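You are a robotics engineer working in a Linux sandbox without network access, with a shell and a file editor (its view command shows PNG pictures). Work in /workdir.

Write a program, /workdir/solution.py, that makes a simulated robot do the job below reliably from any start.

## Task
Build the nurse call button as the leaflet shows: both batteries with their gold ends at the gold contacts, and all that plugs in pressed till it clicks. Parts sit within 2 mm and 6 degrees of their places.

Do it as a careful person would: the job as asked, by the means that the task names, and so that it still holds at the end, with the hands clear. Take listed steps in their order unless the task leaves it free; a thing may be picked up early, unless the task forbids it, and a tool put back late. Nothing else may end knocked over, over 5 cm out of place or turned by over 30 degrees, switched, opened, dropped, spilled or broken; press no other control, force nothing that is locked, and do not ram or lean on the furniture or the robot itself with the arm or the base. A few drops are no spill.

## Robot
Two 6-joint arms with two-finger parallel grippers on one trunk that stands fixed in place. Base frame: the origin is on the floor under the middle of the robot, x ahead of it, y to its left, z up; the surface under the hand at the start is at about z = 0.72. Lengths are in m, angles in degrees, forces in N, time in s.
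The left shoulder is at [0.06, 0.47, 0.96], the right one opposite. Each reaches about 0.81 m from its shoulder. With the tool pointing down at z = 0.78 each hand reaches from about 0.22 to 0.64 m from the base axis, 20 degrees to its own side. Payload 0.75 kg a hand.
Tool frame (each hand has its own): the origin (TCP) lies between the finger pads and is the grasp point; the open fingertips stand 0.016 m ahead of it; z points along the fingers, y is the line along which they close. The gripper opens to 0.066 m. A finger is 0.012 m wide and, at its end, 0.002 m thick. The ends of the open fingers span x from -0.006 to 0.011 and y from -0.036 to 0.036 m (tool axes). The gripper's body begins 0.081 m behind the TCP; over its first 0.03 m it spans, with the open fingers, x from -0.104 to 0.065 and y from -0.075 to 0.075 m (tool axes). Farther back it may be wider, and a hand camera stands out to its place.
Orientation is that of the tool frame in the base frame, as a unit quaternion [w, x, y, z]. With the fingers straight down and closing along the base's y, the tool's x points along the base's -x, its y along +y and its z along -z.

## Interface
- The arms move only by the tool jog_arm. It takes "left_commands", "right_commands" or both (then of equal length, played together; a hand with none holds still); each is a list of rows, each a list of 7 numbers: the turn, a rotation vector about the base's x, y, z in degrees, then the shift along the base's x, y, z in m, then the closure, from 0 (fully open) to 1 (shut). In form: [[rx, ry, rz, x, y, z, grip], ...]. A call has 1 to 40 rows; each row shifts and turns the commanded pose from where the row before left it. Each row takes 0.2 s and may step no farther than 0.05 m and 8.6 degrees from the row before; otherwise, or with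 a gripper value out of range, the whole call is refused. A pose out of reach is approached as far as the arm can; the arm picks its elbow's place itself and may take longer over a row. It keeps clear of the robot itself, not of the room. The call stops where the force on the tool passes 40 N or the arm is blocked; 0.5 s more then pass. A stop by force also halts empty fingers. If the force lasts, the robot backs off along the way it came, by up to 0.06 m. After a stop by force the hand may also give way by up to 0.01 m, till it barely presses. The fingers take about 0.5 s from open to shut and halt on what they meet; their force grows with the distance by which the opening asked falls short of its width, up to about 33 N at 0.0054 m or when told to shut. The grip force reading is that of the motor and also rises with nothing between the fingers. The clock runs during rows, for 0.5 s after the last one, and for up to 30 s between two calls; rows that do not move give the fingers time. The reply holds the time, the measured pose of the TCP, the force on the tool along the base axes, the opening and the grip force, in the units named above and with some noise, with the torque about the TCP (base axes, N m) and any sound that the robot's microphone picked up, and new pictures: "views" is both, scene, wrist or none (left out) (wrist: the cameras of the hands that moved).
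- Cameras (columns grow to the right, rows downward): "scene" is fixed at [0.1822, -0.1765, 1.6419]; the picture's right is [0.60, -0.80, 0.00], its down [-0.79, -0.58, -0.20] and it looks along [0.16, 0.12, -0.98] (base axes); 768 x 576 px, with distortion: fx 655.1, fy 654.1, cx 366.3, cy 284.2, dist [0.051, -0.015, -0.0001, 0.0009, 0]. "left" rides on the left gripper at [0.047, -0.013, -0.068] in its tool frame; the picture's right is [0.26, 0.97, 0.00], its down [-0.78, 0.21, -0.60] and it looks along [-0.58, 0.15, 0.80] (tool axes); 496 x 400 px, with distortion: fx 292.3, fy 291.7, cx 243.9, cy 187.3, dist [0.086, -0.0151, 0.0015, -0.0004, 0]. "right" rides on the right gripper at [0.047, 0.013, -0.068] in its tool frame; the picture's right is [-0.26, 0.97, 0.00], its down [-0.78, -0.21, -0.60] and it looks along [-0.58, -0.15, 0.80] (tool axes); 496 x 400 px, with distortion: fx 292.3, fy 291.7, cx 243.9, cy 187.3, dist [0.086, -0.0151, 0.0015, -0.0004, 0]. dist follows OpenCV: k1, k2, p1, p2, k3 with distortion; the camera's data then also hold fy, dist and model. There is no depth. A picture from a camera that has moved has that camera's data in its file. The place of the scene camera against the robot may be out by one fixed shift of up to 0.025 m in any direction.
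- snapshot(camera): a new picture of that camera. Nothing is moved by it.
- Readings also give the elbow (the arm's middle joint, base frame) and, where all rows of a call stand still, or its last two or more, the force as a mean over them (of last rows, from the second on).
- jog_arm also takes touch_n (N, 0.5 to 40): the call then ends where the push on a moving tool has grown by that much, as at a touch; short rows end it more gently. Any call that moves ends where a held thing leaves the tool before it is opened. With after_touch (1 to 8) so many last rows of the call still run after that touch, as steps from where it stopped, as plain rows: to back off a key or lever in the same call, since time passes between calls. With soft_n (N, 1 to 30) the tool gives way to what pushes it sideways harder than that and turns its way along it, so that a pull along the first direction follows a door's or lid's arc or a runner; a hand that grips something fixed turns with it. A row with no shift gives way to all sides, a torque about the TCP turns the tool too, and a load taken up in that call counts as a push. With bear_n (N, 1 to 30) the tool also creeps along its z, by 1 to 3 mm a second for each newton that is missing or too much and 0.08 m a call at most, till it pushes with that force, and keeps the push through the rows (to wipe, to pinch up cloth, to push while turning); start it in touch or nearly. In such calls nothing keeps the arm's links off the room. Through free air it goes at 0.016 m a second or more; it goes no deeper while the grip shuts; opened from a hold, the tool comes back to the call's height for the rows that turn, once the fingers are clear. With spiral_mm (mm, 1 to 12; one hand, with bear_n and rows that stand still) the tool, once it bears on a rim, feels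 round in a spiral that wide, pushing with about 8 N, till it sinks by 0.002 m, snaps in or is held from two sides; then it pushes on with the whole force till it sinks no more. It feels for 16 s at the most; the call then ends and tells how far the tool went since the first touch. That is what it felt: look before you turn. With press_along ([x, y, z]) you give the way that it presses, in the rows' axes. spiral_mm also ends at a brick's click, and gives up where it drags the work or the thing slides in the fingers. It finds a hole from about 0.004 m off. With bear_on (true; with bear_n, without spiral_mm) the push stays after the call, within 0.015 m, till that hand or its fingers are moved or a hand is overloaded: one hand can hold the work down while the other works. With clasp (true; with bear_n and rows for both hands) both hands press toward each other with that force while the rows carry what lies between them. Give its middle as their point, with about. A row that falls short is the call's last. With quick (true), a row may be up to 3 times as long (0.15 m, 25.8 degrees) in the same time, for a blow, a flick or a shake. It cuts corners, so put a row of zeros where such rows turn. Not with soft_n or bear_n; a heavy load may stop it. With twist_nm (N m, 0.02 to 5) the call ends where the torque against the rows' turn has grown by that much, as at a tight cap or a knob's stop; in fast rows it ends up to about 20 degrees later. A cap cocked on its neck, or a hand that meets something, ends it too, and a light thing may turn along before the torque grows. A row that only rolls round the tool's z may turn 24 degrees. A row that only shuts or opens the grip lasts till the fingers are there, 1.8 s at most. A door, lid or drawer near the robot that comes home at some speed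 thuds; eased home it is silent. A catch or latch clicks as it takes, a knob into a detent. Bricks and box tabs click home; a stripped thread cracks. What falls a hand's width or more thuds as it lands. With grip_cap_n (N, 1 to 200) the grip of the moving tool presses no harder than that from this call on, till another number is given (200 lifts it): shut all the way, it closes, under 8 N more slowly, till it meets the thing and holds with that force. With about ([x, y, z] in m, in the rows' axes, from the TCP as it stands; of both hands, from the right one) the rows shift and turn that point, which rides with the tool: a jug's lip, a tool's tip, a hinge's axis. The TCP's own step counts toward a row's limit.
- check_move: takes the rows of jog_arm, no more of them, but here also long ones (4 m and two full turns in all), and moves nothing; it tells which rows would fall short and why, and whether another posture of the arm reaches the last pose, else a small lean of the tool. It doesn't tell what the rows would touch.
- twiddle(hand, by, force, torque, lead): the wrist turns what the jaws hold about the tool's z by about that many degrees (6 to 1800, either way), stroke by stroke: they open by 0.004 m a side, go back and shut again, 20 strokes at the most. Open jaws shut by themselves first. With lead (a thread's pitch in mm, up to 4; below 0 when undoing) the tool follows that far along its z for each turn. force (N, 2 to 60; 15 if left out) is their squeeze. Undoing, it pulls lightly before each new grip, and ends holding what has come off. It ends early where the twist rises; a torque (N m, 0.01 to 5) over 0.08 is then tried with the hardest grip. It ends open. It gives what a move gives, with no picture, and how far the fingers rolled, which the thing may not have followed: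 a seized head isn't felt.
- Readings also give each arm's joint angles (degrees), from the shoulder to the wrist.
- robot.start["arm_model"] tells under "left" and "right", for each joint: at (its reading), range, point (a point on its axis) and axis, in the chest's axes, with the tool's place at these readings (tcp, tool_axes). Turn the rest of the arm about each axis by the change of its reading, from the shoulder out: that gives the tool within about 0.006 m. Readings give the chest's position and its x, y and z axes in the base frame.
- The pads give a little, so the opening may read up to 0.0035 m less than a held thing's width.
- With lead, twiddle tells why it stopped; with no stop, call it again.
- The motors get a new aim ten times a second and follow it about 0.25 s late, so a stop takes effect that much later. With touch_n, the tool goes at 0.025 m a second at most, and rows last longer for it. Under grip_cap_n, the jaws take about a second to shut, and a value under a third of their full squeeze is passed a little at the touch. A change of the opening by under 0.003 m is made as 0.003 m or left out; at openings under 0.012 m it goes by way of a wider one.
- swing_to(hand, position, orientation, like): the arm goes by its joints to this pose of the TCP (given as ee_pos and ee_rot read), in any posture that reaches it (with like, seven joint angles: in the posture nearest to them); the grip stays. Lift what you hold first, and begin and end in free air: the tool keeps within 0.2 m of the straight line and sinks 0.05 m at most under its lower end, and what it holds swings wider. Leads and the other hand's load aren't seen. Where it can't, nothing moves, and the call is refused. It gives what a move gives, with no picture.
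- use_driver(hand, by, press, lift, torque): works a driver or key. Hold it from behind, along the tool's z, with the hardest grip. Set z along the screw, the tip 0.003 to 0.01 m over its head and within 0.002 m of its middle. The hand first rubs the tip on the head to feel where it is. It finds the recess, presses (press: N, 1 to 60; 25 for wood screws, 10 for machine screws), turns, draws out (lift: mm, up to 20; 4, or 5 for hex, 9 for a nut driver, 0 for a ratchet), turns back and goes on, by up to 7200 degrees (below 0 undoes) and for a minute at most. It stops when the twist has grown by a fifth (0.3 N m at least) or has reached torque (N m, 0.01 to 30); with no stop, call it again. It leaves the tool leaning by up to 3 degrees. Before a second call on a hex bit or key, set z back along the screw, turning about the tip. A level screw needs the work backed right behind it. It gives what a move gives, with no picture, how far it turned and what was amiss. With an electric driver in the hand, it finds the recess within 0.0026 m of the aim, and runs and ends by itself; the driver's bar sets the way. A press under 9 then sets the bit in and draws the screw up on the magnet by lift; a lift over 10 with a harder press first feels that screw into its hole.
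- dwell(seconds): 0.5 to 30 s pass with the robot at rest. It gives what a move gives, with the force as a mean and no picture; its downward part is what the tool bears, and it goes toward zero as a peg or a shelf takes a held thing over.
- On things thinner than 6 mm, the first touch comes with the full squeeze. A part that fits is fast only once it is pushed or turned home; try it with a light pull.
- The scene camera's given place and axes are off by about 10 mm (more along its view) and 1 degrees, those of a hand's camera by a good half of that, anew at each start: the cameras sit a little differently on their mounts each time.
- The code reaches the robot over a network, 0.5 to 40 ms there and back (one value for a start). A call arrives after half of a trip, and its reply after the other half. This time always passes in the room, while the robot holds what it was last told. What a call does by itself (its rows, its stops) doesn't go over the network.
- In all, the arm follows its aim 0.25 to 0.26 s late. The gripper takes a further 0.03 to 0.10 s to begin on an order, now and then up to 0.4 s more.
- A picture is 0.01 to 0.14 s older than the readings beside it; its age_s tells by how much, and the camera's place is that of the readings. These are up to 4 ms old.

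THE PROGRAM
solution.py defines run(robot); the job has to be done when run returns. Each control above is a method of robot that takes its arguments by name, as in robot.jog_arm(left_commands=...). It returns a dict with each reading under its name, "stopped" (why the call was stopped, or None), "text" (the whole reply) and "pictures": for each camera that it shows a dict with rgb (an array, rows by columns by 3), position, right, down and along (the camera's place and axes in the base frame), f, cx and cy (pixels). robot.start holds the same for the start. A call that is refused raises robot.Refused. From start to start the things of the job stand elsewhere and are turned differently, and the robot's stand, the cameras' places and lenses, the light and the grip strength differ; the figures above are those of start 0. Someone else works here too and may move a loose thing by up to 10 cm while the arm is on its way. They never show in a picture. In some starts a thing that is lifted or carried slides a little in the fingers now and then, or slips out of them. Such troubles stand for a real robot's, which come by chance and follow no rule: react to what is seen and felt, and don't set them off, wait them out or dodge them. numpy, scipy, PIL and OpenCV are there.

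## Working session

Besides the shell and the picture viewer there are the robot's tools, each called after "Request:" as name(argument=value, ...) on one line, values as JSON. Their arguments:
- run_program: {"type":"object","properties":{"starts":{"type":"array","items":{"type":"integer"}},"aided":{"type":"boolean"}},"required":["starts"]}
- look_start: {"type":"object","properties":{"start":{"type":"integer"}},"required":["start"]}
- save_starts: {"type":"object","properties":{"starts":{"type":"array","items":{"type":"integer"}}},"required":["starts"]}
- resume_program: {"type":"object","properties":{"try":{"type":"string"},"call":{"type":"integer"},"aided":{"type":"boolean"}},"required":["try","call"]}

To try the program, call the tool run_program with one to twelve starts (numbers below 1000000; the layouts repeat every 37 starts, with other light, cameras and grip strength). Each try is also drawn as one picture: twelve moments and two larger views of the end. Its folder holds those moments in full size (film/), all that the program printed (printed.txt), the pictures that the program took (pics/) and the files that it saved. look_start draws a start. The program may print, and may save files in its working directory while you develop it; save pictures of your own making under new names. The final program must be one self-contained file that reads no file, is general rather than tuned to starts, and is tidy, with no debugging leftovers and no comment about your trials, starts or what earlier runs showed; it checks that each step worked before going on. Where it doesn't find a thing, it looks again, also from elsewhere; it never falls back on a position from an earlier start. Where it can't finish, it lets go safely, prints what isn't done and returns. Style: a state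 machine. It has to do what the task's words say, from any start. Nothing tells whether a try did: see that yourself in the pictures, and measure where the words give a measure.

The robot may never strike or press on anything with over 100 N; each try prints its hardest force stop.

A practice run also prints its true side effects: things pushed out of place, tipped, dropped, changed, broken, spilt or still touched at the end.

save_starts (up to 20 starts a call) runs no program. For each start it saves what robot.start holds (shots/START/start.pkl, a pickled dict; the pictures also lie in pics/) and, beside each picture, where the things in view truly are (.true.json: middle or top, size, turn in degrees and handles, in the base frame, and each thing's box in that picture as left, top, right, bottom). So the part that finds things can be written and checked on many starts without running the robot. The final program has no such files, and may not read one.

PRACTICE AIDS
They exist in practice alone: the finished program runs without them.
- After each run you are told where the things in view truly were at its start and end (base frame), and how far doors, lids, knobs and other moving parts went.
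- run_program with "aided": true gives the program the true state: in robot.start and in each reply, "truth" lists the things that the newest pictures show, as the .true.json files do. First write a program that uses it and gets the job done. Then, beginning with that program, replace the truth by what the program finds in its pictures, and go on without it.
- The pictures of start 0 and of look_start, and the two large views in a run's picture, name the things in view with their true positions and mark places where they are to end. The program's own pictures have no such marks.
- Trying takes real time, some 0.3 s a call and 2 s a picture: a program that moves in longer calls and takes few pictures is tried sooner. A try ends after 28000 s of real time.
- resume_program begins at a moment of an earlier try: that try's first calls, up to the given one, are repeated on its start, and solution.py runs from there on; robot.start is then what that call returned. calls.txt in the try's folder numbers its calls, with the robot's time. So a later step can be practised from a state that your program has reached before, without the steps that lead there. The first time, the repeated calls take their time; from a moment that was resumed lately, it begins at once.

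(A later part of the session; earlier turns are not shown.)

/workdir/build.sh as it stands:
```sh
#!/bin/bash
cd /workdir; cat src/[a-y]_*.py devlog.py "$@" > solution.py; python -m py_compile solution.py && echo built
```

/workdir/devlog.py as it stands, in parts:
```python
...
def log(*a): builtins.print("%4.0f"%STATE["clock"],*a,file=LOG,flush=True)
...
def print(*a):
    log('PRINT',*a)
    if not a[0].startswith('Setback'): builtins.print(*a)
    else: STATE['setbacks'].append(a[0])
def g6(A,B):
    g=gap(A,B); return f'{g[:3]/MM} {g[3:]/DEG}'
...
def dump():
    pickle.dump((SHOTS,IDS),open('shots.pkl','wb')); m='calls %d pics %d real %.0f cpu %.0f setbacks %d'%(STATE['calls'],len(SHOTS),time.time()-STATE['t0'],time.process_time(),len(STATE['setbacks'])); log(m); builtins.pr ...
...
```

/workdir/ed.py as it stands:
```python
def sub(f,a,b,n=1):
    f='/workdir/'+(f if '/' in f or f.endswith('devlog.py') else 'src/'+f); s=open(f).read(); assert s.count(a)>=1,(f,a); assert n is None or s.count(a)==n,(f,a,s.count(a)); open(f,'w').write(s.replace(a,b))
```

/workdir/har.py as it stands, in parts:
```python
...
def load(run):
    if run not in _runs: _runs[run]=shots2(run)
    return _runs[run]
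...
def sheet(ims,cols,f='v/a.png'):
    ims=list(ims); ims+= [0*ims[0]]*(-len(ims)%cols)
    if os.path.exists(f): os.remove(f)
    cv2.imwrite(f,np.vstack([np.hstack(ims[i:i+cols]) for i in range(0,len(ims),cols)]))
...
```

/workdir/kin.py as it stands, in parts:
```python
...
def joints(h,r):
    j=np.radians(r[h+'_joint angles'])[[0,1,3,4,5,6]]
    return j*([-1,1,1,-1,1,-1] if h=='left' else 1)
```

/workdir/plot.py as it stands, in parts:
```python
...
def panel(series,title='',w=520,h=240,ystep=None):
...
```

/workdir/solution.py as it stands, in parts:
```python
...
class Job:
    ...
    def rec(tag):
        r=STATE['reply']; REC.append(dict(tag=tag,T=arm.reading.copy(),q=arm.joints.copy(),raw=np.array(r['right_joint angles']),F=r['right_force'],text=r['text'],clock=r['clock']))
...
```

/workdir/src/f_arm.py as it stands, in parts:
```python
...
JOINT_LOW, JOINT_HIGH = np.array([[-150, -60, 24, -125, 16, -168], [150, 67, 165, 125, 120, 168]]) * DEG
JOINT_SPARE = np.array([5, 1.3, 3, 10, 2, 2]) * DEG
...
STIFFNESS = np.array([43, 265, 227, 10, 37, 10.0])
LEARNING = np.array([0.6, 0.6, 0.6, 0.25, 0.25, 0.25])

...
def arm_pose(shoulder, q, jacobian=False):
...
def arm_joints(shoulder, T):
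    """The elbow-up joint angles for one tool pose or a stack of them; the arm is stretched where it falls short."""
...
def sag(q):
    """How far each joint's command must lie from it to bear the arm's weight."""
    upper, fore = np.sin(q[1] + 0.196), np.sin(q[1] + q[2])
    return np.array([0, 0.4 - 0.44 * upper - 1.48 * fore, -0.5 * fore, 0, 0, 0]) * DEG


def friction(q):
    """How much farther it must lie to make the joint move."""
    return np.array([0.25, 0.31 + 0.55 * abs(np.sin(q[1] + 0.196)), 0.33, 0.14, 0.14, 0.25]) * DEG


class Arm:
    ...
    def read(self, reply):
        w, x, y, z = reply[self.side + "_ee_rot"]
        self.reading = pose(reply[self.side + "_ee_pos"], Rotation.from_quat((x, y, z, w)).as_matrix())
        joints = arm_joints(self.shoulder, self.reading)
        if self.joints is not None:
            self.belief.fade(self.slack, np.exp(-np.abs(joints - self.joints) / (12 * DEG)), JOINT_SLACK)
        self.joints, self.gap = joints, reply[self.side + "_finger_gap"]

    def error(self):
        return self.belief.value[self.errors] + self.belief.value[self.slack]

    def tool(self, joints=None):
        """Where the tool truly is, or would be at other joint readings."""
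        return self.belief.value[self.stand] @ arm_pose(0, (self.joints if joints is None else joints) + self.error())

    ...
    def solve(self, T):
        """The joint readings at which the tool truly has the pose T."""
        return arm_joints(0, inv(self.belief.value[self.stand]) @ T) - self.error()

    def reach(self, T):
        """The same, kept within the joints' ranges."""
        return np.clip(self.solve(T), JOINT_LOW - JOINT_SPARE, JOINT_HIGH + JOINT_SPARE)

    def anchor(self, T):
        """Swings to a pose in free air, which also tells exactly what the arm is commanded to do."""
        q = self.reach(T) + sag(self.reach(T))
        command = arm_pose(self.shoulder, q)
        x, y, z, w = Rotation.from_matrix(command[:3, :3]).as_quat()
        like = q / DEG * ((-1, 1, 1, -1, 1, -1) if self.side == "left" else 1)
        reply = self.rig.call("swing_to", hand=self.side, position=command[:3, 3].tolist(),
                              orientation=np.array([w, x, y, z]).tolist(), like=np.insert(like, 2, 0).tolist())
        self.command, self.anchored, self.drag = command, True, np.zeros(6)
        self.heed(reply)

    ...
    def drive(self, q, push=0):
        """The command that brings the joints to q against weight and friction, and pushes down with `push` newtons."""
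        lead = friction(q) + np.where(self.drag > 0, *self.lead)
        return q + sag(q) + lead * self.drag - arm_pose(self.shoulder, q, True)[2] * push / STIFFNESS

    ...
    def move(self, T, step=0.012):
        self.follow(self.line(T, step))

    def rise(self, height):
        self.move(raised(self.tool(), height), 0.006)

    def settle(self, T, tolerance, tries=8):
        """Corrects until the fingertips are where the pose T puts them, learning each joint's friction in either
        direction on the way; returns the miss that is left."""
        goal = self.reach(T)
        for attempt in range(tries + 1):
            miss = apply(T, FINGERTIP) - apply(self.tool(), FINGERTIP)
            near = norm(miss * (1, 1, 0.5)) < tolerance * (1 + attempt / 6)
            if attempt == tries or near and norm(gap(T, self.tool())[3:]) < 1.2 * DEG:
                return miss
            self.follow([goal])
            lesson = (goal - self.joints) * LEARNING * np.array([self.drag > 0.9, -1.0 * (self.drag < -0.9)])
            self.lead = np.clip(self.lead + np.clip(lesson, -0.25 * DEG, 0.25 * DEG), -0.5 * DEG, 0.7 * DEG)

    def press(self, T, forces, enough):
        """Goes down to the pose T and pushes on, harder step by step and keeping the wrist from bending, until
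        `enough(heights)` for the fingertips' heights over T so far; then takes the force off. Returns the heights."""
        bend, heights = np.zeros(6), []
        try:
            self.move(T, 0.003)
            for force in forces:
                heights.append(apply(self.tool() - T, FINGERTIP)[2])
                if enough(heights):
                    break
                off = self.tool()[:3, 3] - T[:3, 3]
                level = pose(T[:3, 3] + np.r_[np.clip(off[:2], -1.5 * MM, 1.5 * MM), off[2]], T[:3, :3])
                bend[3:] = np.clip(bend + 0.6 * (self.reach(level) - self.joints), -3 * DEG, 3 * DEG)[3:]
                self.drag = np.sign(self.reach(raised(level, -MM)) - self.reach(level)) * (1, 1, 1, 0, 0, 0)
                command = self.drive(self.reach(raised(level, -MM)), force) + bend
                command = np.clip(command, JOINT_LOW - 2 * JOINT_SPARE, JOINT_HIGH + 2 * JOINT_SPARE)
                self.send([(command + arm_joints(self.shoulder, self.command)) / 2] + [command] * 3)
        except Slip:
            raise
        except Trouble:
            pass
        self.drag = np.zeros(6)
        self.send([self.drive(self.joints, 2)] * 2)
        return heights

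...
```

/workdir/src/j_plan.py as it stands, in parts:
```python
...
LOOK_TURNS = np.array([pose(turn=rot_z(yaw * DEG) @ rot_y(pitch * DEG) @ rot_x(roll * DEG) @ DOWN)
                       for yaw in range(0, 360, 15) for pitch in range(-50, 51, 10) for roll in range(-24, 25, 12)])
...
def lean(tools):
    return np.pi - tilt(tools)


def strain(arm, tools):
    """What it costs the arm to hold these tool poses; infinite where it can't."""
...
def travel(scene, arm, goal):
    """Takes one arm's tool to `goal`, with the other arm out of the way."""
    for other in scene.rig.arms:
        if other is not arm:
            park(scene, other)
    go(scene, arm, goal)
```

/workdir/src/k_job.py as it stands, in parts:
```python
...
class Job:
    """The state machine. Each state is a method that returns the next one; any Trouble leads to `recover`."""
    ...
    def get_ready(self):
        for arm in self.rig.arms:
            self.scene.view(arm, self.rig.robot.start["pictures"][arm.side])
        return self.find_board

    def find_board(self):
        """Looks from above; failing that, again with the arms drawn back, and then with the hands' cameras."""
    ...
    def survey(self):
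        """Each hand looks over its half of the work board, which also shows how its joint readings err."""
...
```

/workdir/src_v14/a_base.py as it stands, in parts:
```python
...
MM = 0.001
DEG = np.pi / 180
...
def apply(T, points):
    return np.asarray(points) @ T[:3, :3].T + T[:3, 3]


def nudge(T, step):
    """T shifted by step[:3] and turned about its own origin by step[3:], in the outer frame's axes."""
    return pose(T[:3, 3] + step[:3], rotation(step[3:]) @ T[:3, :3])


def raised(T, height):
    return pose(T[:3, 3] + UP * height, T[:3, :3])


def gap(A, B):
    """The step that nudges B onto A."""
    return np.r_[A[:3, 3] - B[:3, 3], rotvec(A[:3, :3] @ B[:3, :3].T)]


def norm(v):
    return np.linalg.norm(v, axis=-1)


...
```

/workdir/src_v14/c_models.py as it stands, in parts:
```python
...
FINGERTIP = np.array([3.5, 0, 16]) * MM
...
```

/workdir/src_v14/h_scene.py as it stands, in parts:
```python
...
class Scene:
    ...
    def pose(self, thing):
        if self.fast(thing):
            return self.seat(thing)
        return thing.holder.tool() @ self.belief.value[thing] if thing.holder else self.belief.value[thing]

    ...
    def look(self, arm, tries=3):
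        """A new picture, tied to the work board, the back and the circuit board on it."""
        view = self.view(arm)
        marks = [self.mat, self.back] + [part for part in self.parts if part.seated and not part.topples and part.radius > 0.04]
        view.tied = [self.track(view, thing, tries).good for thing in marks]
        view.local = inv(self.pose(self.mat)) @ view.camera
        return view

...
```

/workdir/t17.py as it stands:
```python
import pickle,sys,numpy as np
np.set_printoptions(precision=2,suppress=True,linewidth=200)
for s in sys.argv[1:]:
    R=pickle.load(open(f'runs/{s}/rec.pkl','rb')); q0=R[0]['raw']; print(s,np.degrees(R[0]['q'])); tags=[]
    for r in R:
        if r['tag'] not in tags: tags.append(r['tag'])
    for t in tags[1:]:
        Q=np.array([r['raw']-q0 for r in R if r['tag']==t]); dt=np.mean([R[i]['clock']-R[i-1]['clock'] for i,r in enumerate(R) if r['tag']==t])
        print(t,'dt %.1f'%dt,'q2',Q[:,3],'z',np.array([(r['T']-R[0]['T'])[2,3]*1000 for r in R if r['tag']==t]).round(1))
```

Request:
run_program(starts=[1], aided=true)

```text
start 1: the program ran to its end; ended at 112 s after 96 calls; force stops 0; side effects: none; picture: runs/020_start1/film.png
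truly, at the start (base frame, m): circuit board middle [0.545, 0.05, 0.741], turned -90.0 degrees; signal lamp middle [0.454, 0.066, 0.736], turned -160.0 degrees; round buzzer middle [0.449, -0.115, 0.735], turned -100.0 degrees; push switch middle [0.418, 0.032, 0.736], turned 164.0 degrees; radio module middle [0.318, -0.11, 0.731], turned 90.0 degrees; battery cell middle [0.491, -0.331, 0.736], turned 62.0 degrees; battery cell middle [0.341, -0.381, 0.736], turned -133.0 degrees; call unit cover middle [0.39, -0.135, 0.742], turned -90.0 degrees; round call key middle [0.418, -0.295, 0.737], turned 139.0 degrees; lamp lens middle [0.332, -0.181, 0.737], turned 65.0 degrees; purple work board middle [0.46, -0.135, 0.728], turned -90.0 degrees; call unit back middle [0.51, -0.135, 0.739], turned -90.0 degrees
truly, at the end (base frame, m): circuit board middle [0.545, 0.05, 0.741], turned -90.0 degrees; signal lamp middle [0.454, 0.066, 0.736], turned -160.0 degrees; round buzzer middle [0.449, -0.115, 0.735], turned -100.0 degrees; push switch middle [0.418, 0.032, 0.736], turned 164.0 degrees; radio module middle [0.318, -0.11, 0.731], turned 90.0 degrees; battery cell middle [0.491, -0.331, 0.736], turned 62.0 degrees; battery cell middle [0.341, -0.381, 0.736], turned -133.0 degrees; call unit cover middle [0.39, -0.135, 0.742], turned -90.0 degrees; round call key middle [0.418, -0.295, 0.737], turned 139.0 degrees; lamp lens middle [0.332, -0.181, 0.737], turned 65.0 degrees; call unit back middle [0.51, -0.135, 0.739], turned -90.0 degrees; purple work board middle [0.46, -0.135, 0.728], turned -90.0 degrees; call button leaflet middle [0.695, -0.135, 0.853], turned -90.0 degrees
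```

```bash
cd /workdir && python t17.py 020_start1
```

```text
020_start1 [37.49 56.5  45.03  1.41 68.74 -8.  ]
tiny dt 0.7 q2 [0.  0.  0.  0.  0.1 0.1 0.1 0.1 0.1 0.1] z [-0.2 -0.4 -0.5 -0.7 -0.8 -1.  -1.3 -1.4 -1.6 -1.7]
up0 dt 1.1 q2 [-1.9 -1.6 -3.  -2.8 -2.1 -2.5 -2.1 -1.9] z [ 8.5  7.8 11.2 10.1  6.5  9.3  5.5  6.4]
down0 dt 1.9 q2 [-0.1 -0.8 -0.6 -0.7 -0.3 -0.5 -0.1 -0.1] z [ 0.6  1.7  0.3  0.4 -1.2 -1.5 -3.9 -1.8]
zero dt 0.9 q2 [-0.1 -0.8 -0.6 -0.6 -0.2 -0.5  0.   0. ] z [ 0.3  1.4 -0.1  0.1 -1.4 -1.8 -4.1 -2.1]
up dt 0.8 q2 [-2.1 -2.1 -2.2 -2.1 -2.2 -2.  -2.3 -2.2] z [7.4 7.2 7.7 6.9 7.5 6.4 8.1 7.7]
down dt 0.8 q2 [-0.5 -0.4 -0.8 -0.6 -0.7 -0.4 -0.6 -0.6] z [0.5 0.4 1.3 0.5 0.8 0.  0.9 1.1]
creep dt 0.7 q2 [-0.4 -0.4 -0.4 -0.3 -0.3 -0.3 -0.3 -0.3 -0.2 -0.1 -0.1 -0.1 -0.1 -0.1] z [-0.3 -0.6 -0.8 -0.8 -1.  -1.3 -2.2 -2.4 -3.  -3.2 -3.4 -4.2 -4.4 -4.5]
up1 dt 1.2 q2 [-2.1 -1.6 -1.7 -1.5 -1.8 -2.2 -1.6 -1.4 -1.9 -1.9 -1.6 -0.5] z [ 4.3  1.7  2.5  3.   4.7  4.5  0.5 -0.3  2.8  0.2  0.6  1.3]
soft dt 1.5 q2 [-0.4 -0.2 -0.2  0.  -0.2 -0.2] z [-3.5 -3.8 -3.8 -3.7 -4.4 -6.5]
quick dt 1.5 q2 [-0.2  0.3 -0.7  0.   0.2  0.1] z [-5.3 -7.5 -5.4 -6.  -7.5 -3.3]
```

```bash
cd /workdir && cp -r src src_v16 && python - <<'EOF'
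from ed import sub
sub('f_arm.py','''    def anchor(self, T):
        """Swings to a pose in free air, which also tells exactly what the arm is commanded to do."""
        q = self.reach(T) + sag(self.reach(T))
        command = arm_pose(self.shoulder, q)
''','''    def anchor(self, T):
        """Swings to a pose in free air, which also tells exactly what the arm is commanded to do."""
        self.drag = np.zeros(6)
        self.swing(self.drive(self.reach(T)))

    def swing(self, q):
        """Commands the joints themselves, which the arm follows more exactly than it does rows."""
        command = arm_pose(self.shoulder, q)
''')
sub('f_arm.py','self.command, self.anchored, self.drag = command, True, np.zeros(6)','self.command, self.anchored = command, True')
EOF
cat > probe4.py <<'EOF'
def run(robot):
    job=Job(robot); job.get_ready(); job.find_board(); job.survey(); sc=job.scene
    arm=job.rig.arms[1]
    tools=LOOK_TURNS.copy(); tools[:,:3,3]=apply(sc.pose(sc.back),(-0.0,0,0.005))-tools[:,:3,:3]@FINGERTIP
    T=tools[np.argmin(strain(arm,tools)+(lean(tools)/(17*DEG))**2)]
    arm.opening=0.008; travel(sc,arm,raised(T,0.04)); sc.look(arm); arm.move(raised(T,.02))
    for h in (16,12,8,6,4,3,2,1,0,-1,-2,-4,-6,-2,4,10):
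        q=arm.reach(raised(T,h*MM)); arm.drag=np.clip(arm.drag+(q-arm.joints)/(.1*DEG),-1,1); t=STATE['clock']
        try: arm.swing(arm.drive(q))
        except Trouble as e: log('TROUBLE',e)
        r=STATE['reply']; log('probe',h,g6(arm.tool(),T),'dt %.1f'%(r['clock']-t),r['right_force'],r['stopped'],[l for l in r['text'].split('\n') if not l.startswith(('left','right','chest','clock'))])
    arm.rise(.05)
EOF
./build.sh probe4.py
```

```text
built
```

Request:
run_program(starts=[1], aided=true)

```text
start 1: the program ran to its end; ended at 76 s after 39 calls; force stops 0; side effects: none; picture: runs/021_start1/film.png
truly, at the start (base frame, m): circuit board middle [0.545, 0.05, 0.741], turned -90.0 degrees; signal lamp middle [0.454, 0.066, 0.736], turned -160.0 degrees; round buzzer middle [0.449, -0.115, 0.735], turned -100.0 degrees; push switch middle [0.418, 0.032, 0.736], turned 164.0 degrees; radio module middle [0.318, -0.11, 0.731], turned 90.0 degrees; battery cell middle [0.491, -0.331, 0.736], turned 62.0 degrees; battery cell middle [0.341, -0.381, 0.736], turned -133.0 degrees; call unit cover middle [0.39, -0.135, 0.742], turned -90.0 degrees; round call key middle [0.418, -0.295, 0.737], turned 139.0 degrees; lamp lens middle [0.332, -0.181, 0.737], turned 65.0 degrees; purple work board middle [0.46, -0.135, 0.728], turned -90.0 degrees; call unit back middle [0.51, -0.135, 0.739], turned -90.0 degrees
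truly, at the end (base frame, m): circuit board middle [0.545, 0.05, 0.741], turned -90.0 degrees; signal lamp middle [0.454, 0.066, 0.736], turned -160.0 degrees; round buzzer middle [0.449, -0.115, 0.735], turned -100.0 degrees; push switch middle [0.418, 0.032, 0.736], turned 164.0 degrees; radio module middle [0.318, -0.11, 0.731], turned 90.0 degrees; battery cell middle [0.491, -0.331, 0.736], turned 62.0 degrees; battery cell middle [0.341, -0.381, 0.736], turned -133.0 degrees; call unit cover middle [0.39, -0.135, 0.742], turned -90.0 degrees; round call key middle [0.418, -0.295, 0.737], turned 139.0 degrees; lamp lens middle [0.332, -0.181, 0.737], turned 65.0 degrees; call unit back middle [0.51, -0.135, 0.739], turned -90.0 degrees; purple work board middle [0.46, -0.135, 0.728], turned -90.0 degrees; call button leaflet middle [0.695, -0.135, 0.853], turned -90.0 degrees
```

```bash
cd /workdir && grep -E "probe|TROUBLE" runs/021_start1/log.txt | cut -c1-300
```

```text
  62 probe 16 [ 0.7  0.6 16.7] [-0.  -0.2  0.1] dt 0.7 [1.9, 1.2, 1.7] None []
  63 probe 12 [ 0.3  0.6 12.7] [-0.1 -0.1  0.1] dt 0.8 [1.0, 1.5, 3.2] None []
  64 probe 8 [-1.6 -0.8  6.2] [-0.1  0.1  0.1] dt 0.7 [-6.3, -3.3, 1.1] None []
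  64 probe 6 [-1.8 -0.6  4. ] [-0.3  0.3  0.1] dt 0.7 [-11.4, -8.2, 2.5] None []
  65 probe 4 [-1.4 -0.3  2.4] [-0.3  0.3  0. ] dt 0.7 [-10.5, -8.0, 2.1] None []
  66 probe 3 [-1.   0.2  2.4] [-0.2  0.4  0. ] dt 0.8 [-4.1, -2.2, -0.1] None []
  67 probe 2 [-1.3 -0.4  1.2] [-0.1  0.3 -0.1] dt 0.7 [1.1, 1.1, -3.3] None []
  67 probe 1 [-0.7 -0.4  1.4] [-0.1  0.1 -0.1] dt 0.7 [-3.2, -0.2, 0.1] None []
  68 probe 0 [0.8 0.8 1. ] [ 0.1 -0.3  0. ] dt 0.8 [-5.8, -3.3, 2.5] None []
  69 probe -1 [0.6 0.4 0.5] [ 0.1 -0.2  0. ] dt 0.7 [-8.1, -5.1, 2.9] None []
  70 probe -2 [0.5 0.4 0.3] [-0.  -0.2  0. ] dt 0.7 [-10.1, -7.1, 6.6] None []
  70 probe -4 [0.6 0.4 0.2] [ 0.  -0.3  0. ] dt 0.7 [-1.4, 0.1, 8.5] None []
  71 probe -6 [0.8 0.5 0.2] [-0.  -0.2  0. ] dt 0.7 [-12.8, -9.1, 10.1] None []
  72 probe -2 [0.8 0.5 0.3] [ 0.1 -0.2  0. ] dt 0.8 [-6.8, -3.4, 6.3] None []
  72 probe 4 [-0.9 -1.   2.3] [-0.3  0.3  0.1] dt 0.7 [8.3, 7.2, -3.7] None []
  73 probe 10 [-0.3 -0.6  9.9] [ 0.1 -0.1  0. ] dt 0.8 [12.0, 8.9, -4.0] None []
```

```bash
cd /workdir && python - <<'EOF'
from ed import sub
s=open('src/f_arm.py').read()
a=s.index('    def settle(self'); b=s.index('    def press(self')
s=s[:a]+'''    def correct(self, T):
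        """One small step toward the pose T, with as few of the big, sticky joints as will do; returns the step."""
        here, weights = self.tool(), 1 / np.r_[0.15 * MM, 0.15 * MM, 0.5 * MM, np.full(3, 0.7 * DEG)]
        miss = gap(T @ pose(FINGERTIP), here @ pose(FINGERTIP)) * weights
        J = arm_pose(0, self.joints + self.error(), True)
        J[:3] += np.cross(J[3:].T, here[:3, :3] @ FINGERTIP).T
        for used in JOINT_SETS:
            A = J * weights[:, None] * used
            step = np.linalg.solve(A.T @ A + np.eye(6) / (10 * DEG) ** 2, A.T @ miss)
            if norm(A @ step - miss) < 1.2:
                break
        step[np.abs(step) < LEAST_STEP] = 0
        command = arm_joints(self.shoulder, self.command) + step - self.drive(self.joints)
        self.drag = np.where(step, np.sign(step), self.drag)
        self.swing(np.clip(command + self.drive(self.joints), JOINT_LOW - JOINT_SPARE, JOINT_HIGH + JOINT_SPARE))
        return step

    def settle(self, T, tolerance, tries=10):
        """Corrects until the fingertips are where the pose T puts them, learning each joint's friction in either
        direction on the way; returns the miss that is left."""
        lead = self.lead
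        for attempt in range(tries + 1):
            miss, before = apply(T - self.tool(), FINGERTIP), self.joints
            if norm(miss[:2]) < tolerance and abs(miss[2]) < tolerance + 0.5 * MM and norm(gap(T, self.tool())[3:]) < 1.2 * DEG:
                return miss
            if attempt < tries:
                step = self.correct(T)
                lesson = np.clip(0.6 * (before + step - self.joints), -0.25 * DEG, 0.25 * DEG) * np.sign(step)
                self.lead = np.clip(self.lead + lesson * np.array([step > 0, step < 0]), -0.5 * DEG, 0.7 * DEG)
        self.lead = lead
        return miss

    def lower(self, T):
        """Goes straight down to the pose T by millimetres, until it is there or something bears the tool."""
        heights = [apply(self.tool() - T, FINGERTIP)[2]]
        while heights[-1] > 0.6 * MM and (len(heights) < 5 or heights[-5] - heights[-1] > MM):
            self.correct(raised(T, heights[-1] - 1.2 * MM))
            heights.append(apply(self.tool() - T, FINGERTIP)[2])

'''+s[b:]
s=s.replace('''LEARNING = np.array([0.6, 0.6, 0.6, 0.25, 0.25, 0.25])''','''JOINT_SETS = np.array([(0, 0, 0, 1, 1, 1), (0, 1, 0, 1, 1, 1), (1, 1, 0, 1, 1, 1), (1, 1, 1, 1, 1, 1)])
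LEAST_STEP = np.array([0.02, 0.02, 0.04, 0.04, 0.04, 0.3]) * DEG''')
s=s.replace("            self.move(T, 0.003)\n","            self.lower(T)\n")
open('src/f_arm.py','w').write(s)
EOF
cat > probe4.py <<'EOF'
def run(robot):
    job=Job(robot); job.get_ready(); job.find_board(); sc=job.scene; rng=np.random.default_rng(0)
    for arm,x,y in ((1,-.03,0),(1,.1,-.12),(0,-.12,-.1),(0,-.05,0),(1,.05,.0)):
        arm=job.rig.arms[arm]
        tools=LOOK_TURNS.copy(); tools[:,:3,3]=apply(sc.pose(sc.back),(x,y,0.07))-tools[:,:3,:3]@FINGERTIP
        T=tools[np.argmin(strain(arm,tools)+(lean(tools)/(17*DEG))**2)]
        arm.opening=0.02; travel(sc,arm,raised(T,0.03)); log('probe q',arm.joints/DEG)
        for k in range(3):
            T=nudge(T,np.r_[rng.normal(0,1.5*MM,3),rng.normal(0,.4*DEG,3)]); arm.move(raised(T,.008))
            T=nudge(T,np.r_[rng.normal(0,.5*MM,3),rng.normal(0,.2*DEG,3)]); arm.settle(raised(T,.005),.35*MM)
            path=[]; _c=arm.correct
            def c(X):
                s=_c(X); m=apply(arm.tool()-T,FINGERTIP)/MM; path.append('%.1f/%.2f'%(m[2],norm(m[:2]))); return s
            arm.correct=c; arm.lower(T); del arm.correct; log('probe lower',*path)
        log('probe lead',*(arm.lead/DEG*10)); arm.rise(.04)
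EOF
./build.sh probe4.py
```

```text
built
```

Request:
run_program(starts=[1,31], aided=true)

```text
start 1: the program crashed; ended at 19 s after 8 calls; force stops 0; side effects: none; picture: runs/022_start1/film.png
truly, at the start (base frame, m): circuit board middle [0.545, 0.05, 0.741], turned -90.0 degrees; signal lamp middle [0.454, 0.066, 0.736], turned -160.0 degrees; round buzzer middle [0.449, -0.115, 0.735], turned -100.0 degrees; push switch middle [0.418, 0.032, 0.736], turned 164.0 degrees; radio module middle [0.318, -0.11, 0.731], turned 90.0 degrees; battery cell middle [0.491, -0.331, 0.736], turned 62.0 degrees; battery cell middle [0.341, -0.381, 0.736], turned -133.0 degrees; call unit cover middle [0.39, -0.135, 0.742], turned -90.0 degrees; round call key middle [0.418, -0.295, 0.737], turned 139.0 degrees; lamp lens middle [0.332, -0.181, 0.737], turned 65.0 degrees; purple work board middle [0.46, -0.135, 0.728], turned -90.0 degrees; call unit back middle [0.51, -0.135, 0.739], turned -90.0 degrees
truly, at the end (base frame, m): circuit board middle [0.545, 0.05, 0.741], turned -90.0 degrees; signal lamp middle [0.454, 0.066, 0.736], turned -160.0 degrees; round buzzer middle [0.449, -0.115, 0.735], turned -100.0 degrees; push switch middle [0.418, 0.032, 0.736], turned 164.0 degrees; radio module middle [0.318, -0.11, 0.731], turned 90.0 degrees; battery cell middle [0.491, -0.331, 0.736], turned 62.0 degrees; battery cell middle [0.341, -0.381, 0.736], turned -133.0 degrees; call unit cover middle [0.39, -0.135, 0.742], turned -90.0 degrees; round call key middle [0.418, -0.295, 0.737], turned 139.0 degrees; lamp lens middle [0.332, -0.181, 0.737], turned 65.0 degrees; call unit back middle [0.51, -0.135, 0.739], turned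 -90.0 degrees; purple work board middle [0.46, -0.135, 0.728], turned -90.0 degrees; call button leaflet middle [0.695, -0.135, 0.853], turned -90.0 degrees
Traceback (most recent call last):
  File "solution.py", line 2044, in run
    T=nudge(T,np.r_[rng.normal(0,.5*MM,3),rng.normal(0,.2*DEG,3)]); arm.settle(raised(T,.005),.35*MM)
                                                                    ~~~~~~~~~~^^^^^^^^^^^^^^^^^^^^^^^
  File "solution.py", line 2009, in settle
    e0=apply(T,FINGERTIP)-apply(self.tool(),FINGERTIP); c=STATE['calls']; m=_settle(self,T,*a,**k); log('   settle',e0/MM,'->',m/MM,gap(T,self.tool())[3:]/DEG,STATE['calls']-c); return m
                                                                            ~~~~~~~^^^^^^^^^^^^^^^
  File "solution.py", line 810, in settle
    step = self.correct(T)
  File "solution.py", line 788, in correct
    J = arm_pose(0, self.joints + self.error(), True)
  File "solution.py", line 637, in arm_pose
    return np.c_[np.cross(axes, T[:3, 3] - np.array([shoulder, shoulder, elbow, wrist, wrist, wrist])), axes].T
                                           ~~~~~~~~^^^^^^^^^^^^^^^^^^^^^^^^^^^^^^^^^^^^^^^^^^^^^^^^^^
ValueError: setting an array element with a sequence. The requested array has an inhomogeneous shape after 1 dimensions. The detected shape was (6,) + inhomogeneous part.

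start 31: the program crashed; ended at 15 s after 8 calls; force stops 0; side effects: none; picture: runs/022_start31/film.png
truly, at the start (base frame, m): circuit board middle [0.395, 0.15, 0.741], turned -90.0 degrees; signal lamp middle [0.222, 0.211, 0.736], turned 91.0 degrees; round buzzer middle [0.304, -0.017, 0.735], turned 33.0 degrees; push switch middle [0.338, 0.107, 0.736], turned 140.0 degrees; radio module middle [0.285, 0.229, 0.735], turned -118.0 degrees; battery cell middle [0.198, -0.187, 0.736], turned -9.0 degrees; battery cell middle [0.348, -0.238, 0.736], turned -31.0 degrees; call unit cover middle [0.24, -0.035, 0.742], turned -90.0 degrees; round call key middle [0.284, -0.189, 0.737], turned 67.0 degrees; lamp lens middle [0.291, -0.272, 0.737], turned 35.0 degrees; call unit back middle [0.36, -0.035, 0.739], turned -90.0 degrees; purple work board middle [0.31, -0.035, 0.728], turned -90.0 degrees; call button leaflet middle [0.545, -0.035, 0.853], turned -90.0 degrees
truly, at the end (base frame, m): circuit board middle [0.395, 0.15, 0.741], turned -90.0 degrees; signal lamp middle [0.222, 0.211, 0.736], turned 91.0 degrees; round buzzer middle [0.304, -0.017, 0.735], turned 33.0 degrees; push switch middle [0.338, 0.107, 0.736], turned 140.0 degrees; radio module middle [0.285, 0.229, 0.735], turned -118.0 degrees; battery cell middle [0.198, -0.187, 0.736], turned -9.0 degrees; battery cell middle [0.348, -0.238, 0.736], turned -31.0 degrees; call unit cover middle [0.24, -0.035, 0.742], turned -90.0 degrees; round call key middle [0.284, -0.189, 0.737], turned 67.0 degrees; lamp lens middle [0.291, -0.272, 0.737], turned 35.0 degrees; call unit back middle [0.36, -0.035, 0.739], turned -90.0 degrees; purple work board middle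 [0.31, -0.035, 0.728], turned -90.0 degrees; call button leaflet middle [0.545, -0.035, 0.853], turned -90.0 degrees
Traceback (most recent call last):
  File "solution.py", line 2044, in run
    T=nudge(T,np.r_[rng.normal(0,.5*MM,3),rng.normal(0,.2*DEG,3)]); arm.settle(raised(T,.005),.35*MM)
                                                                    ~~~~~~~~~~^^^^^^^^^^^^^^^^^^^^^^^
  File "solution.py", line 2009, in settle
    e0=apply(T,FINGERTIP)-apply(self.tool(),FINGERTIP); c=STATE['calls']; m=_settle(self,T,*a,**k); log('   settle',e0/MM,'->',m/MM,gap(T,self.tool())[3:]/DEG,STATE['calls']-c); return m
                                                                            ~~~~~~~^^^^^^^^^^^^^^^
  File "solution.py", line 810, in settle
    step = self.correct(T)
  File "solution.py", line 788, in correct
    J = arm_pose(0, self.joints + self.error(), True)
  File "solution.py", line 637, in arm_pose
    return np.c_[np.cross(axes, T[:3, 3] - np.array([shoulder, shoulder, elbow, wrist, wrist, wrist])), axes].T
                                           ~~~~~~~~^^^^^^^^^^^^^^^^^^^^^^^^^^^^^^^^^^^^^^^^^^^^^^^^^^
ValueError: setting an array element with a sequence. The requested array has an inhomogeneous shape after 1 dimensions. The detected shape was (6,) + inhomogeneous part.
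```

```bash
cd /workdir && for r in 022_start1 022_start31; do grep -E "probe|TROUBLE|settle" runs/$r/log.txt | cut -c5-200 | sed 's/  */ /g' | paste -s -d'|' | sed 's/| probe q/\nq/g; s/settle/s/g; s/probe //g'; done
```

```text
 q [ 41.3 58.2 36.6 -8.5 79.7 -122.4]
 q [57.4 46. 59.6 0.2 74.2 -2.3]
```

```bash
cd /workdir && python - <<'EOF'
from ed import sub
sub('f_arm.py','J = arm_pose(0, self.joints + self.error(), True)','J = arm_pose(self.shoulder, self.joints + self.error(), True)')
EOF
./build.sh probe4.py
```

```text
built
```

Request:
run_program(starts=[1,31], aided=true)

```text
start 1: the program ran to its end; ended at 213 s after 219 calls; force stops 0; side effects: none; picture: runs/023_start1/film.png
truly, at the start (base frame, m): circuit board middle [0.545, 0.05, 0.741], turned -90.0 degrees; signal lamp middle [0.454, 0.066, 0.736], turned -160.0 degrees; round buzzer middle [0.449, -0.115, 0.735], turned -100.0 degrees; push switch middle [0.418, 0.032, 0.736], turned 164.0 degrees; radio module middle [0.318, -0.11, 0.731], turned 90.0 degrees; battery cell middle [0.491, -0.331, 0.736], turned 62.0 degrees; battery cell middle [0.341, -0.381, 0.736], turned -133.0 degrees; call unit cover middle [0.39, -0.135, 0.742], turned -90.0 degrees; round call key middle [0.418, -0.295, 0.737], turned 139.0 degrees; lamp lens middle [0.332, -0.181, 0.737], turned 65.0 degrees; purple work board middle [0.46, -0.135, 0.728], turned -90.0 degrees; call unit back middle [0.51, -0.135, 0.739], turned -90.0 degrees
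truly, at the end (base frame, m): circuit board middle [0.545, 0.05, 0.741], turned -90.0 degrees; signal lamp middle [0.454, 0.066, 0.736], turned -160.0 degrees; round buzzer middle [0.449, -0.115, 0.735], turned -100.0 degrees; push switch middle [0.418, 0.032, 0.736], turned 164.0 degrees; radio module middle [0.318, -0.11, 0.731], turned 90.0 degrees; battery cell middle [0.491, -0.331, 0.736], turned 62.0 degrees; battery cell middle [0.341, -0.381, 0.736], turned -133.0 degrees; call unit cover middle [0.39, -0.135, 0.742], turned -90.0 degrees; round call key middle [0.418, -0.295, 0.737], turned 139.0 degrees; lamp lens middle [0.332, -0.181, 0.737], turned 65.0 degrees; call unit back middle [0.51, -0.135, 0.739], turned -90.0 degrees; call button leaflet middle [0.695, -0.135, 0.853], turned -90.0 degrees; purple work board middle [0.46, -0.135, 0.728], turned -90.0 degrees

start 31: the program ran to its end; ended at 196 s after 208 calls; force stops 0; side effects: none; picture: runs/023_start31/film.png
truly, at the start (base frame, m): circuit board middle [0.395, 0.15, 0.741], turned -90.0 degrees; signal lamp middle [0.222, 0.211, 0.736], turned 91.0 degrees; round buzzer middle [0.304, -0.017, 0.735], turned 33.0 degrees; push switch middle [0.338, 0.107, 0.736], turned 140.0 degrees; radio module middle [0.285, 0.229, 0.735], turned -118.0 degrees; battery cell middle [0.198, -0.187, 0.736], turned -9.0 degrees; battery cell middle [0.348, -0.238, 0.736], turned -31.0 degrees; call unit cover middle [0.24, -0.035, 0.742], turned -90.0 degrees; round call key middle [0.284, -0.189, 0.737], turned 67.0 degrees; lamp lens middle [0.291, -0.272, 0.737], turned 35.0 degrees; call unit back middle [0.36, -0.035, 0.739], turned -90.0 degrees; purple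 work board middle [0.31, -0.035, 0.728], turned -90.0 degrees; call button leaflet middle [0.545, -0.035, 0.853], turned -90.0 degrees
truly, at the end (base frame, m): circuit board middle [0.395, 0.15, 0.741], turned -90.0 degrees; signal lamp middle [0.222, 0.211, 0.736], turned 91.0 degrees; round buzzer middle [0.304, -0.017, 0.735], turned 33.0 degrees; push switch middle [0.338, 0.107, 0.736], turned 140.0 degrees; radio module middle [0.285, 0.229, 0.735], turned -118.0 degrees; battery cell middle [0.198, -0.187, 0.736], turned -9.0 degrees; battery cell middle [0.348, -0.238, 0.736], turned -31.0 degrees; call unit cover middle [0.24, -0.035, 0.742], turned -90.0 degrees; round call key middle [0.284, -0.189, 0.737], turned 67.0 degrees; lamp lens middle [0.291, -0.272, 0.737], turned 35.0 degrees; call unit back middle [0.36, -0.035, 0.739], turned -90.0 degrees; purple work board middle [0.31, -0.035, 0.728], turned -90.0 degrees; call button leaflet middle [0.545, -0.035, 0.853], turned -90.0 degrees
```

```bash
cd /workdir && cat > t18.sh <<'EOF'
for r in "$@"; do grep -E "probe|TROUBLE|settle" runs/$r/log.txt | cut -c5-200 | sed 's/  */ /g; s/settle.*-> /s/; s/\] \[[^]]*\] /]/' | paste -s -d'|' | sed 's/| probe q/\nq/g; s/probe //g'; done
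EOF
bash t18.sh 023_start1 023_start31
```

```text
 q [ 41.3 58.7 35.6 -8.3 80.7 -122.5]| s[-1. -1.6 -2.1]10| lower 6.5/0.34 0.9/2.46 0.5/0.34| s[ 0.6 -0. 1.5]10| lower 2.9/0.38 1.4/0.47 1.6/1.64 -1.5/0.58| s[-2.1 -0.6 -1.6]10| lower 2.0/2.45 0.6/0.82| lead [0. 0. 0. 0. 0. 0.] [0. 0. 0. 0. 0. 0.]
q [34.3 26.3 95.5 0.2 58.1 4.4]| s[ 0.6 -1.2 0.3]10| lower 4.6/1.27 4.0/1.41 2.9/0.76 -0.1/1.70| s[ 0.1 0.2 -0.8]5| lower 5.3/1.89 2.5/1.44 2.5/0.83 1.7/1.63 1.5/1.14 -1.0/1.71| s[ 0. -0.1 0. ]9| lower 3.0/0.50 1.8/0.41 -0.4/0.83| lead [ 0. -0.3 0. -2. -2.7 0. ] [0. 0.7 0. 0.1 1.1 0. ]
q [ -47.7 57.4 38.4 -8.5 78.9 -121.5]| s[ 0.1 -0.3 -0.3]8| lower 5.3/2.73 0.1/2.91| s[-0.9 1.5 -1.4]10| lower 4.8/0.16 3.3/0.72 0.0/1.52| s[-0.2 -0. -0.3]10| lower 3.0/0.91 -0.2/1.56| lead [ 0. 2.4 0. -2.5 -2.3 0. ] [ 0. 0.3 0. -0.1 -2.5 0. ]
q [ -46.4 61.2 41.4 -11.4 37.5 -149.1]| s[-0.3 -0.1 0.5]4| lower 6.0/2.34 2.8/1.59 4.8/1.75 -4.2/3.78| s[-0.9 0.3 -1.7]10| lower 4.1/0.88 -1.2/2.19| s[-0.2 1.3 -1.6]10| lower 4.7/1.41 3.7/1.23 3.3/1.17 0.4/1.32| lead [ 0. 2.2 0. -3.1 -2. 1.1] [-0.7 0.7 0. 2.4 -0.9 -0.9]
q [31.5 52.1 48. 0.1 80.1 1.9]| s[-1.2 -0.8 -1.9]10| lower 5.6/0.93 1.1/3.69 -0.6/0.09| s[0.7 0.3 0.9]10| lower 4.1/2.79 3.3/0.22 2.4/0.59 -2.1/3.01| s[-1.8 -1.3 -2. ]10| lower 6.4/0.86 4.4/0.43 0.9/2.16 -0.7/1.28| lead [ 0. -0.3 0. -2. -2.7 0. ] [0. 0.7 0. 0.1 1.1 0. ]
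 q [57.6 46.3 58.9 0.1 74.9 -2. ]| s[ 0.2 -0. -0.6]4| lower 5.4/0.44 4.7/0.90 0.6/4.17 -0.0/0.99| s[0.6 0.9 0.1]10| lower 3.9/1.15 3.6/1.79 3.2/0.98 1.6/0.68 -2.0/1.61| s[-0.1 -0.2 0.6]5| lower 4.3/0.06 2.8/0.30 2.3/0.09 1.0/0.22 -0.6/0.41| lead [ 0. 2.6 0. -2.7 1. 0. ] [ 0. -3. 0. 0.5 -1.3 0. ]
q [ 62. 16.3 112.7 -0.3 51.5 2.1]| s[-0.1 -0.1 0.4]3| lower 4.7/0.91 4.1/0.38 2.0/1.40 0.8/0.31 0.3/1.07| s[ 0.5 -0.4 -0.7]10| lower 5.0/1.18 4.2/0.39 2.7/0.48 1.7/0.73 0.7/0.45 -1.2/0.18| s[-0.1 0.1 0.2]2| lower 3.3/0.07 3.1/0.41 1.6/0.53 1.3/1.20 0.4/0.56| lead [ 0. 1.5 0. -2. 2. -0.7] [-0.2 -0.9 0.6 0.2 -3.8 -3.6]
q [-64.3 25.7 96.6 0.1 57.7 -4.5]| s[-0.3 -0.4 0.8]10| lower 3.5/1.02 1.5/1.16 1.0/0.91 -0.6/0.61| s[ 0.8 -0. -0.9]10| lower 5.4/0.95 3.2/1.96 2.5/1.69 0.2/1.48| s[-0.1 0.3 0.4]9| lower 4.1/2.38 1.1/0.81 1.1/1.44 0.9/1.17 -0.8/1.14| lead [ 0. 1. 0. -0.1 0.3 0.1] [ 0. -0.7 0. -0. 1. -1.5]
q [-57.7 46.2 59.3 -0.1 74.6 2.1]| s[-0.3 0.6 -0.8]10| lower 4.3/1.11 2.5/0.54 -1.5/0.45| s[ 0.7 -0.7 0.3]10| lower 4.4/2.92 3.0/3.20 1.8/2.02 1.6/0.50 -1.5/2.23| s[-0.1 0.6 -0.5]10| lower 5.6/0.21 5.5/1.53 2.4/1.55 0.5/0.95| lead [ 0. 1. 0. -0.1 0.3 0.1] [ 0. -0.7 0. -0. 1. -1.5]
q [52.3 33.2 83.7 -0. 63.5 7.3]| s[0.1 0.2 0.5]3| lower 4.3/2.46 3.6/2.36 2.4/1.47 2.0/0.88 -1.0/1.47| s[ 0.9 -0.5 -1.1]10| lower 5.1/0.67 4.3/0.92 3.3/0.59 0.5/0.58| s[-0.1 -0.1 0.6]2| lower 1.7/1.88 1.2/1.51 0.3/1.76| lead [ 0. 2.9 0. -1. 2.4 -0.7] [-0.2 -0.9 0.6 -0.2 -2.7 -3.6]
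```

```bash
cd /workdir && cat > probe4.py <<'EOF'
def run(robot):
    job=Job(robot); job.get_ready(); job.find_board(); sc=job.scene; REC=[]
    arm=job.rig.arms[1]
    tools=LOOK_TURNS.copy(); tools[:,:3,3]=apply(sc.pose(sc.back),(0.05,0,0.07))-tools[:,:3,:3]@FINGERTIP
    T=tools[np.argmin(strain(arm,tools)+(lean(tools)/(17*DEG))**2)]
    arm.opening=0.02; travel(sc,arm,raised(T,0.03)); arm.move(T)
    for j in (4,3,1,0):
        base=arm.joints+sag(arm.joints); f=friction(base)[j]/DEG
        for d in list(np.arange(0,f+.51,.1))+list(np.arange(.5,-f-.31,-.1)):
            q=base.copy(); q[j]+=d*DEG; arm.swing(q)
            REC.append(dict(tag=j,cmd=q-sag(base),q=arm.joints.copy(),raw=np.delete(STATE['reply']['right_joint angles'],2)))
    pickle.dump(REC,open('rec.pkl','wb'))
EOF
cat > t17.py <<'EOF'
from har import *
from plot import panel
ims=[]
for s in sys.argv[1:]:
    R=pickle.load(open(f'runs/{s}/rec.pkl','rb')); n=np.arange(len(R)); C=np.array([r['cmd'] for r in R])/DEG; Q=np.array([r['q'] for r in R])/DEG; W=np.array([r['raw'] for r in R])
    for j in range(6): ims.append(panel([(n,C[:,j]-C[0,j],(0,0,255)),(n,Q[:,j]-C[0,j],(255,0,0)),(n,W[:,j]-C[0,j],(0,160,0))],f'j{j} {C[0,j]:.0f}'))
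sheet(ims,3)
EOF
cat plot.py; ./build.sh probe4.py
```

```text
import cv2,numpy as np
def panel(series,title='',w=520,h=240,ystep=None):
    im=np.full((h,w,3),255,np.uint8); X=np.concatenate([s[0] for s in series]); Y=np.concatenate([s[1] for s in series])
    x0,x1,y0,y1=X.min(),X.max()+1e-9,Y.min(),Y.max()+1e-9; P=lambda x,y:(int(35+(x-x0)/(x1-x0)*(w-45)),int(h-18-(y-y0)/(y1-y0)*(h-36)))
    def ticks(a,b):
        s=10**np.floor(np.log10((b-a)/4)); s*=next(k for k in(1,2,5,10) if (b-a)/s/k<9); return np.arange(np.ceil(a/s),b/s)*s
    for y in ticks(y0,y1): cv2.line(im,P(x0,y),P(x1,y),(120,)*3 if abs(y)<1e-9 else (225,)*3); cv2.putText(im,'%g'%round(y,3),(0,P(x0,y)[1]+3),0,.35,(0,0,0))
    for x in ticks(x0,x1): cv2.line(im,P(x,y0),P(x,y1),(225,)*3); cv2.putText(im,'%g'%round(x,3),(P(x,y0)[0]-8,h-4),0,.35,(0,0,0))
    for x,y,c in series:
        p=[P(a,b) for a,b in zip(x,y)]
        for a,b in zip(p,p[1:]): cv2.line(im,a,b,c,1,cv2.LINE_AA)
        for a in p: cv2.circle(im,a,2,c,-1)
    cv2.putText(im,title,(40,12),0,.42,(0,0,0)); return im
built
```

Request:
run_program(starts=[1], aided=true)

```text
start 1: the program ran to its end; ended at 79 s after 92 calls; force stops 0; side effects: none; picture: runs/024_start1/film.png
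truly, at the start (base frame, m): circuit board middle [0.545, 0.05, 0.741], turned -90.0 degrees; signal lamp middle [0.454, 0.066, 0.736], turned -160.0 degrees; round buzzer middle [0.449, -0.115, 0.735], turned -100.0 degrees; push switch middle [0.418, 0.032, 0.736], turned 164.0 degrees; radio module middle [0.318, -0.11, 0.731], turned 90.0 degrees; battery cell middle [0.491, -0.331, 0.736], turned 62.0 degrees; battery cell middle [0.341, -0.381, 0.736], turned -133.0 degrees; call unit cover middle [0.39, -0.135, 0.742], turned -90.0 degrees; round call key middle [0.418, -0.295, 0.737], turned 139.0 degrees; lamp lens middle [0.332, -0.181, 0.737], turned 65.0 degrees; purple work board middle [0.46, -0.135, 0.728], turned -90.0 degrees; call unit back middle [0.51, -0.135, 0.739], turned -90.0 degrees
truly, at the end (base frame, m): circuit board middle [0.545, 0.05, 0.741], turned -90.0 degrees; signal lamp middle [0.454, 0.066, 0.736], turned -160.0 degrees; round buzzer middle [0.449, -0.115, 0.735], turned -100.0 degrees; push switch middle [0.418, 0.032, 0.736], turned 164.0 degrees; radio module middle [0.318, -0.11, 0.731], turned 90.0 degrees; battery cell middle [0.491, -0.331, 0.736], turned 62.0 degrees; battery cell middle [0.341, -0.381, 0.736], turned -133.0 degrees; call unit cover middle [0.39, -0.135, 0.742], turned -90.0 degrees; round call key middle [0.418, -0.295, 0.737], turned 139.0 degrees; lamp lens middle [0.332, -0.181, 0.737], turned 65.0 degrees; call unit back middle [0.51, -0.135, 0.739], turned -90.0 degrees; purple work board middle [0.46, -0.135, 0.728], turned -90.0 degrees; call button leaflet middle [0.695, -0.135, 0.853], turned -90.0 degrees
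```

```bash
cd /workdir && python t17.py 024_start1
```

```text
(no output)
```

View /workdir/v/a.png

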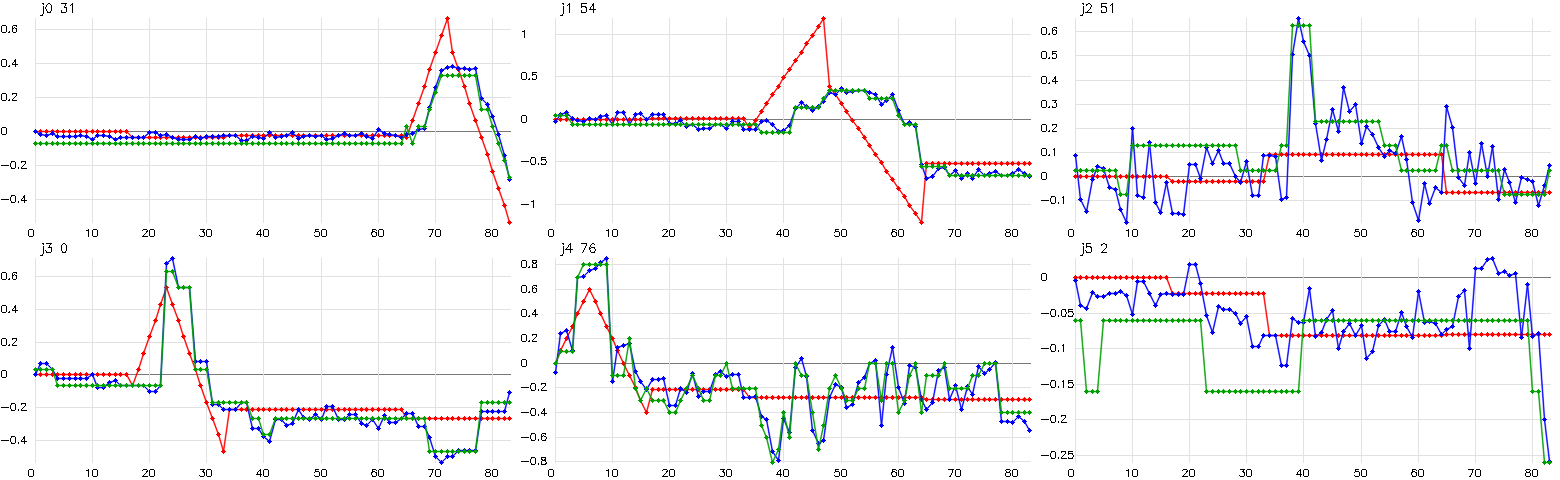

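```bash
cd /workdir && cat > t19.py <<'EOF'
from har import *
from plot import panel
R=pickle.load(open('runs/024_start1/rec.pkl','rb')); st=pickle.load(open('shots/1/start.pkl','rb'))
sh=st["chest position"] + st["arm_model"]['right']["point"][1] @ np.array(st["chest axes"])
C=np.array([r['cmd']+sag(r['q']) for r in R]); W=np.array([r['raw'] for r in R])
print(open('runs/024_start1/calls.txt').read().split('\n')[12][:600])
for pr in (1e-6,5e-4,1e-3,2e-3):
  for qr in (1e-6,1e-3,5e-3,1e-2):
    A=[]
    for c in C:
        T=arm_pose(sh,c); q=Rotation.from_matrix(T[:3,:3]).as_quat(); T=pose(np.round(T[:3,3]/pr)*pr,Rotation.from_quat(np.round(q/qr)*qr).as_matrix()); A.append(arm_joints(sh,T))
    A=np.array(A)/DEG; d=A[:,4]-C[:,4]/DEG; m=W[:,4]-C[:,4]/DEG
    print(pr,qr,'sd %.2f'%d.std(),'corr %.2f'%np.corrcoef(d,m)[0,1],'j3 corr %.2f'%np.corrcoef(A[:,3]-C[:,3]/DEG,W[:,3]-C[:,3]/DEG)[0,1])
EOF
python t19.py
```

```text
13 22.3 s swing_to
1e-06 1e-06 sd 0.00 corr 0.02 j3 corr -0.14
1e-06 0.001 sd 0.06 corr -0.12 j3 corr -0.05
1e-06 0.005 sd 0.30 corr 0.09 j3 corr -0.02
1e-06 0.01 sd 0.75 corr 0.06 j3 corr -0.06
0.0005 1e-06 sd 0.04 corr 0.09 j3 corr -0.07
0.0005 0.001 sd 0.07 corr -0.06 j3 corr -0.05
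0.0005 0.005 sd 0.30 corr 0.10 j3 corr -0.02
0.0005 0.01 sd 0.75 corr 0.07 j3 corr -0.06
0.001 1e-06 sd 0.08 corr -0.01 j3 corr 0.06
0.001 0.001 sd 0.11 corr -0.08 j3 corr -0.04
0.001 0.005 sd 0.32 corr 0.08 j3 corr -0.02
0.001 0.01 sd 0.76 corr 0.06 j3 corr -0.06
0.002 1e-06 sd 0.18 corr 0.10 j3 corr 0.01
0.002 0.001 sd 0.19 corr 0.06 j3 corr -0.05
0.002 0.005 sd 0.39 corr 0.12 j3 corr -0.02
0.002 0.01 sd 0.73 corr 0.09 j3 corr -0.06
```

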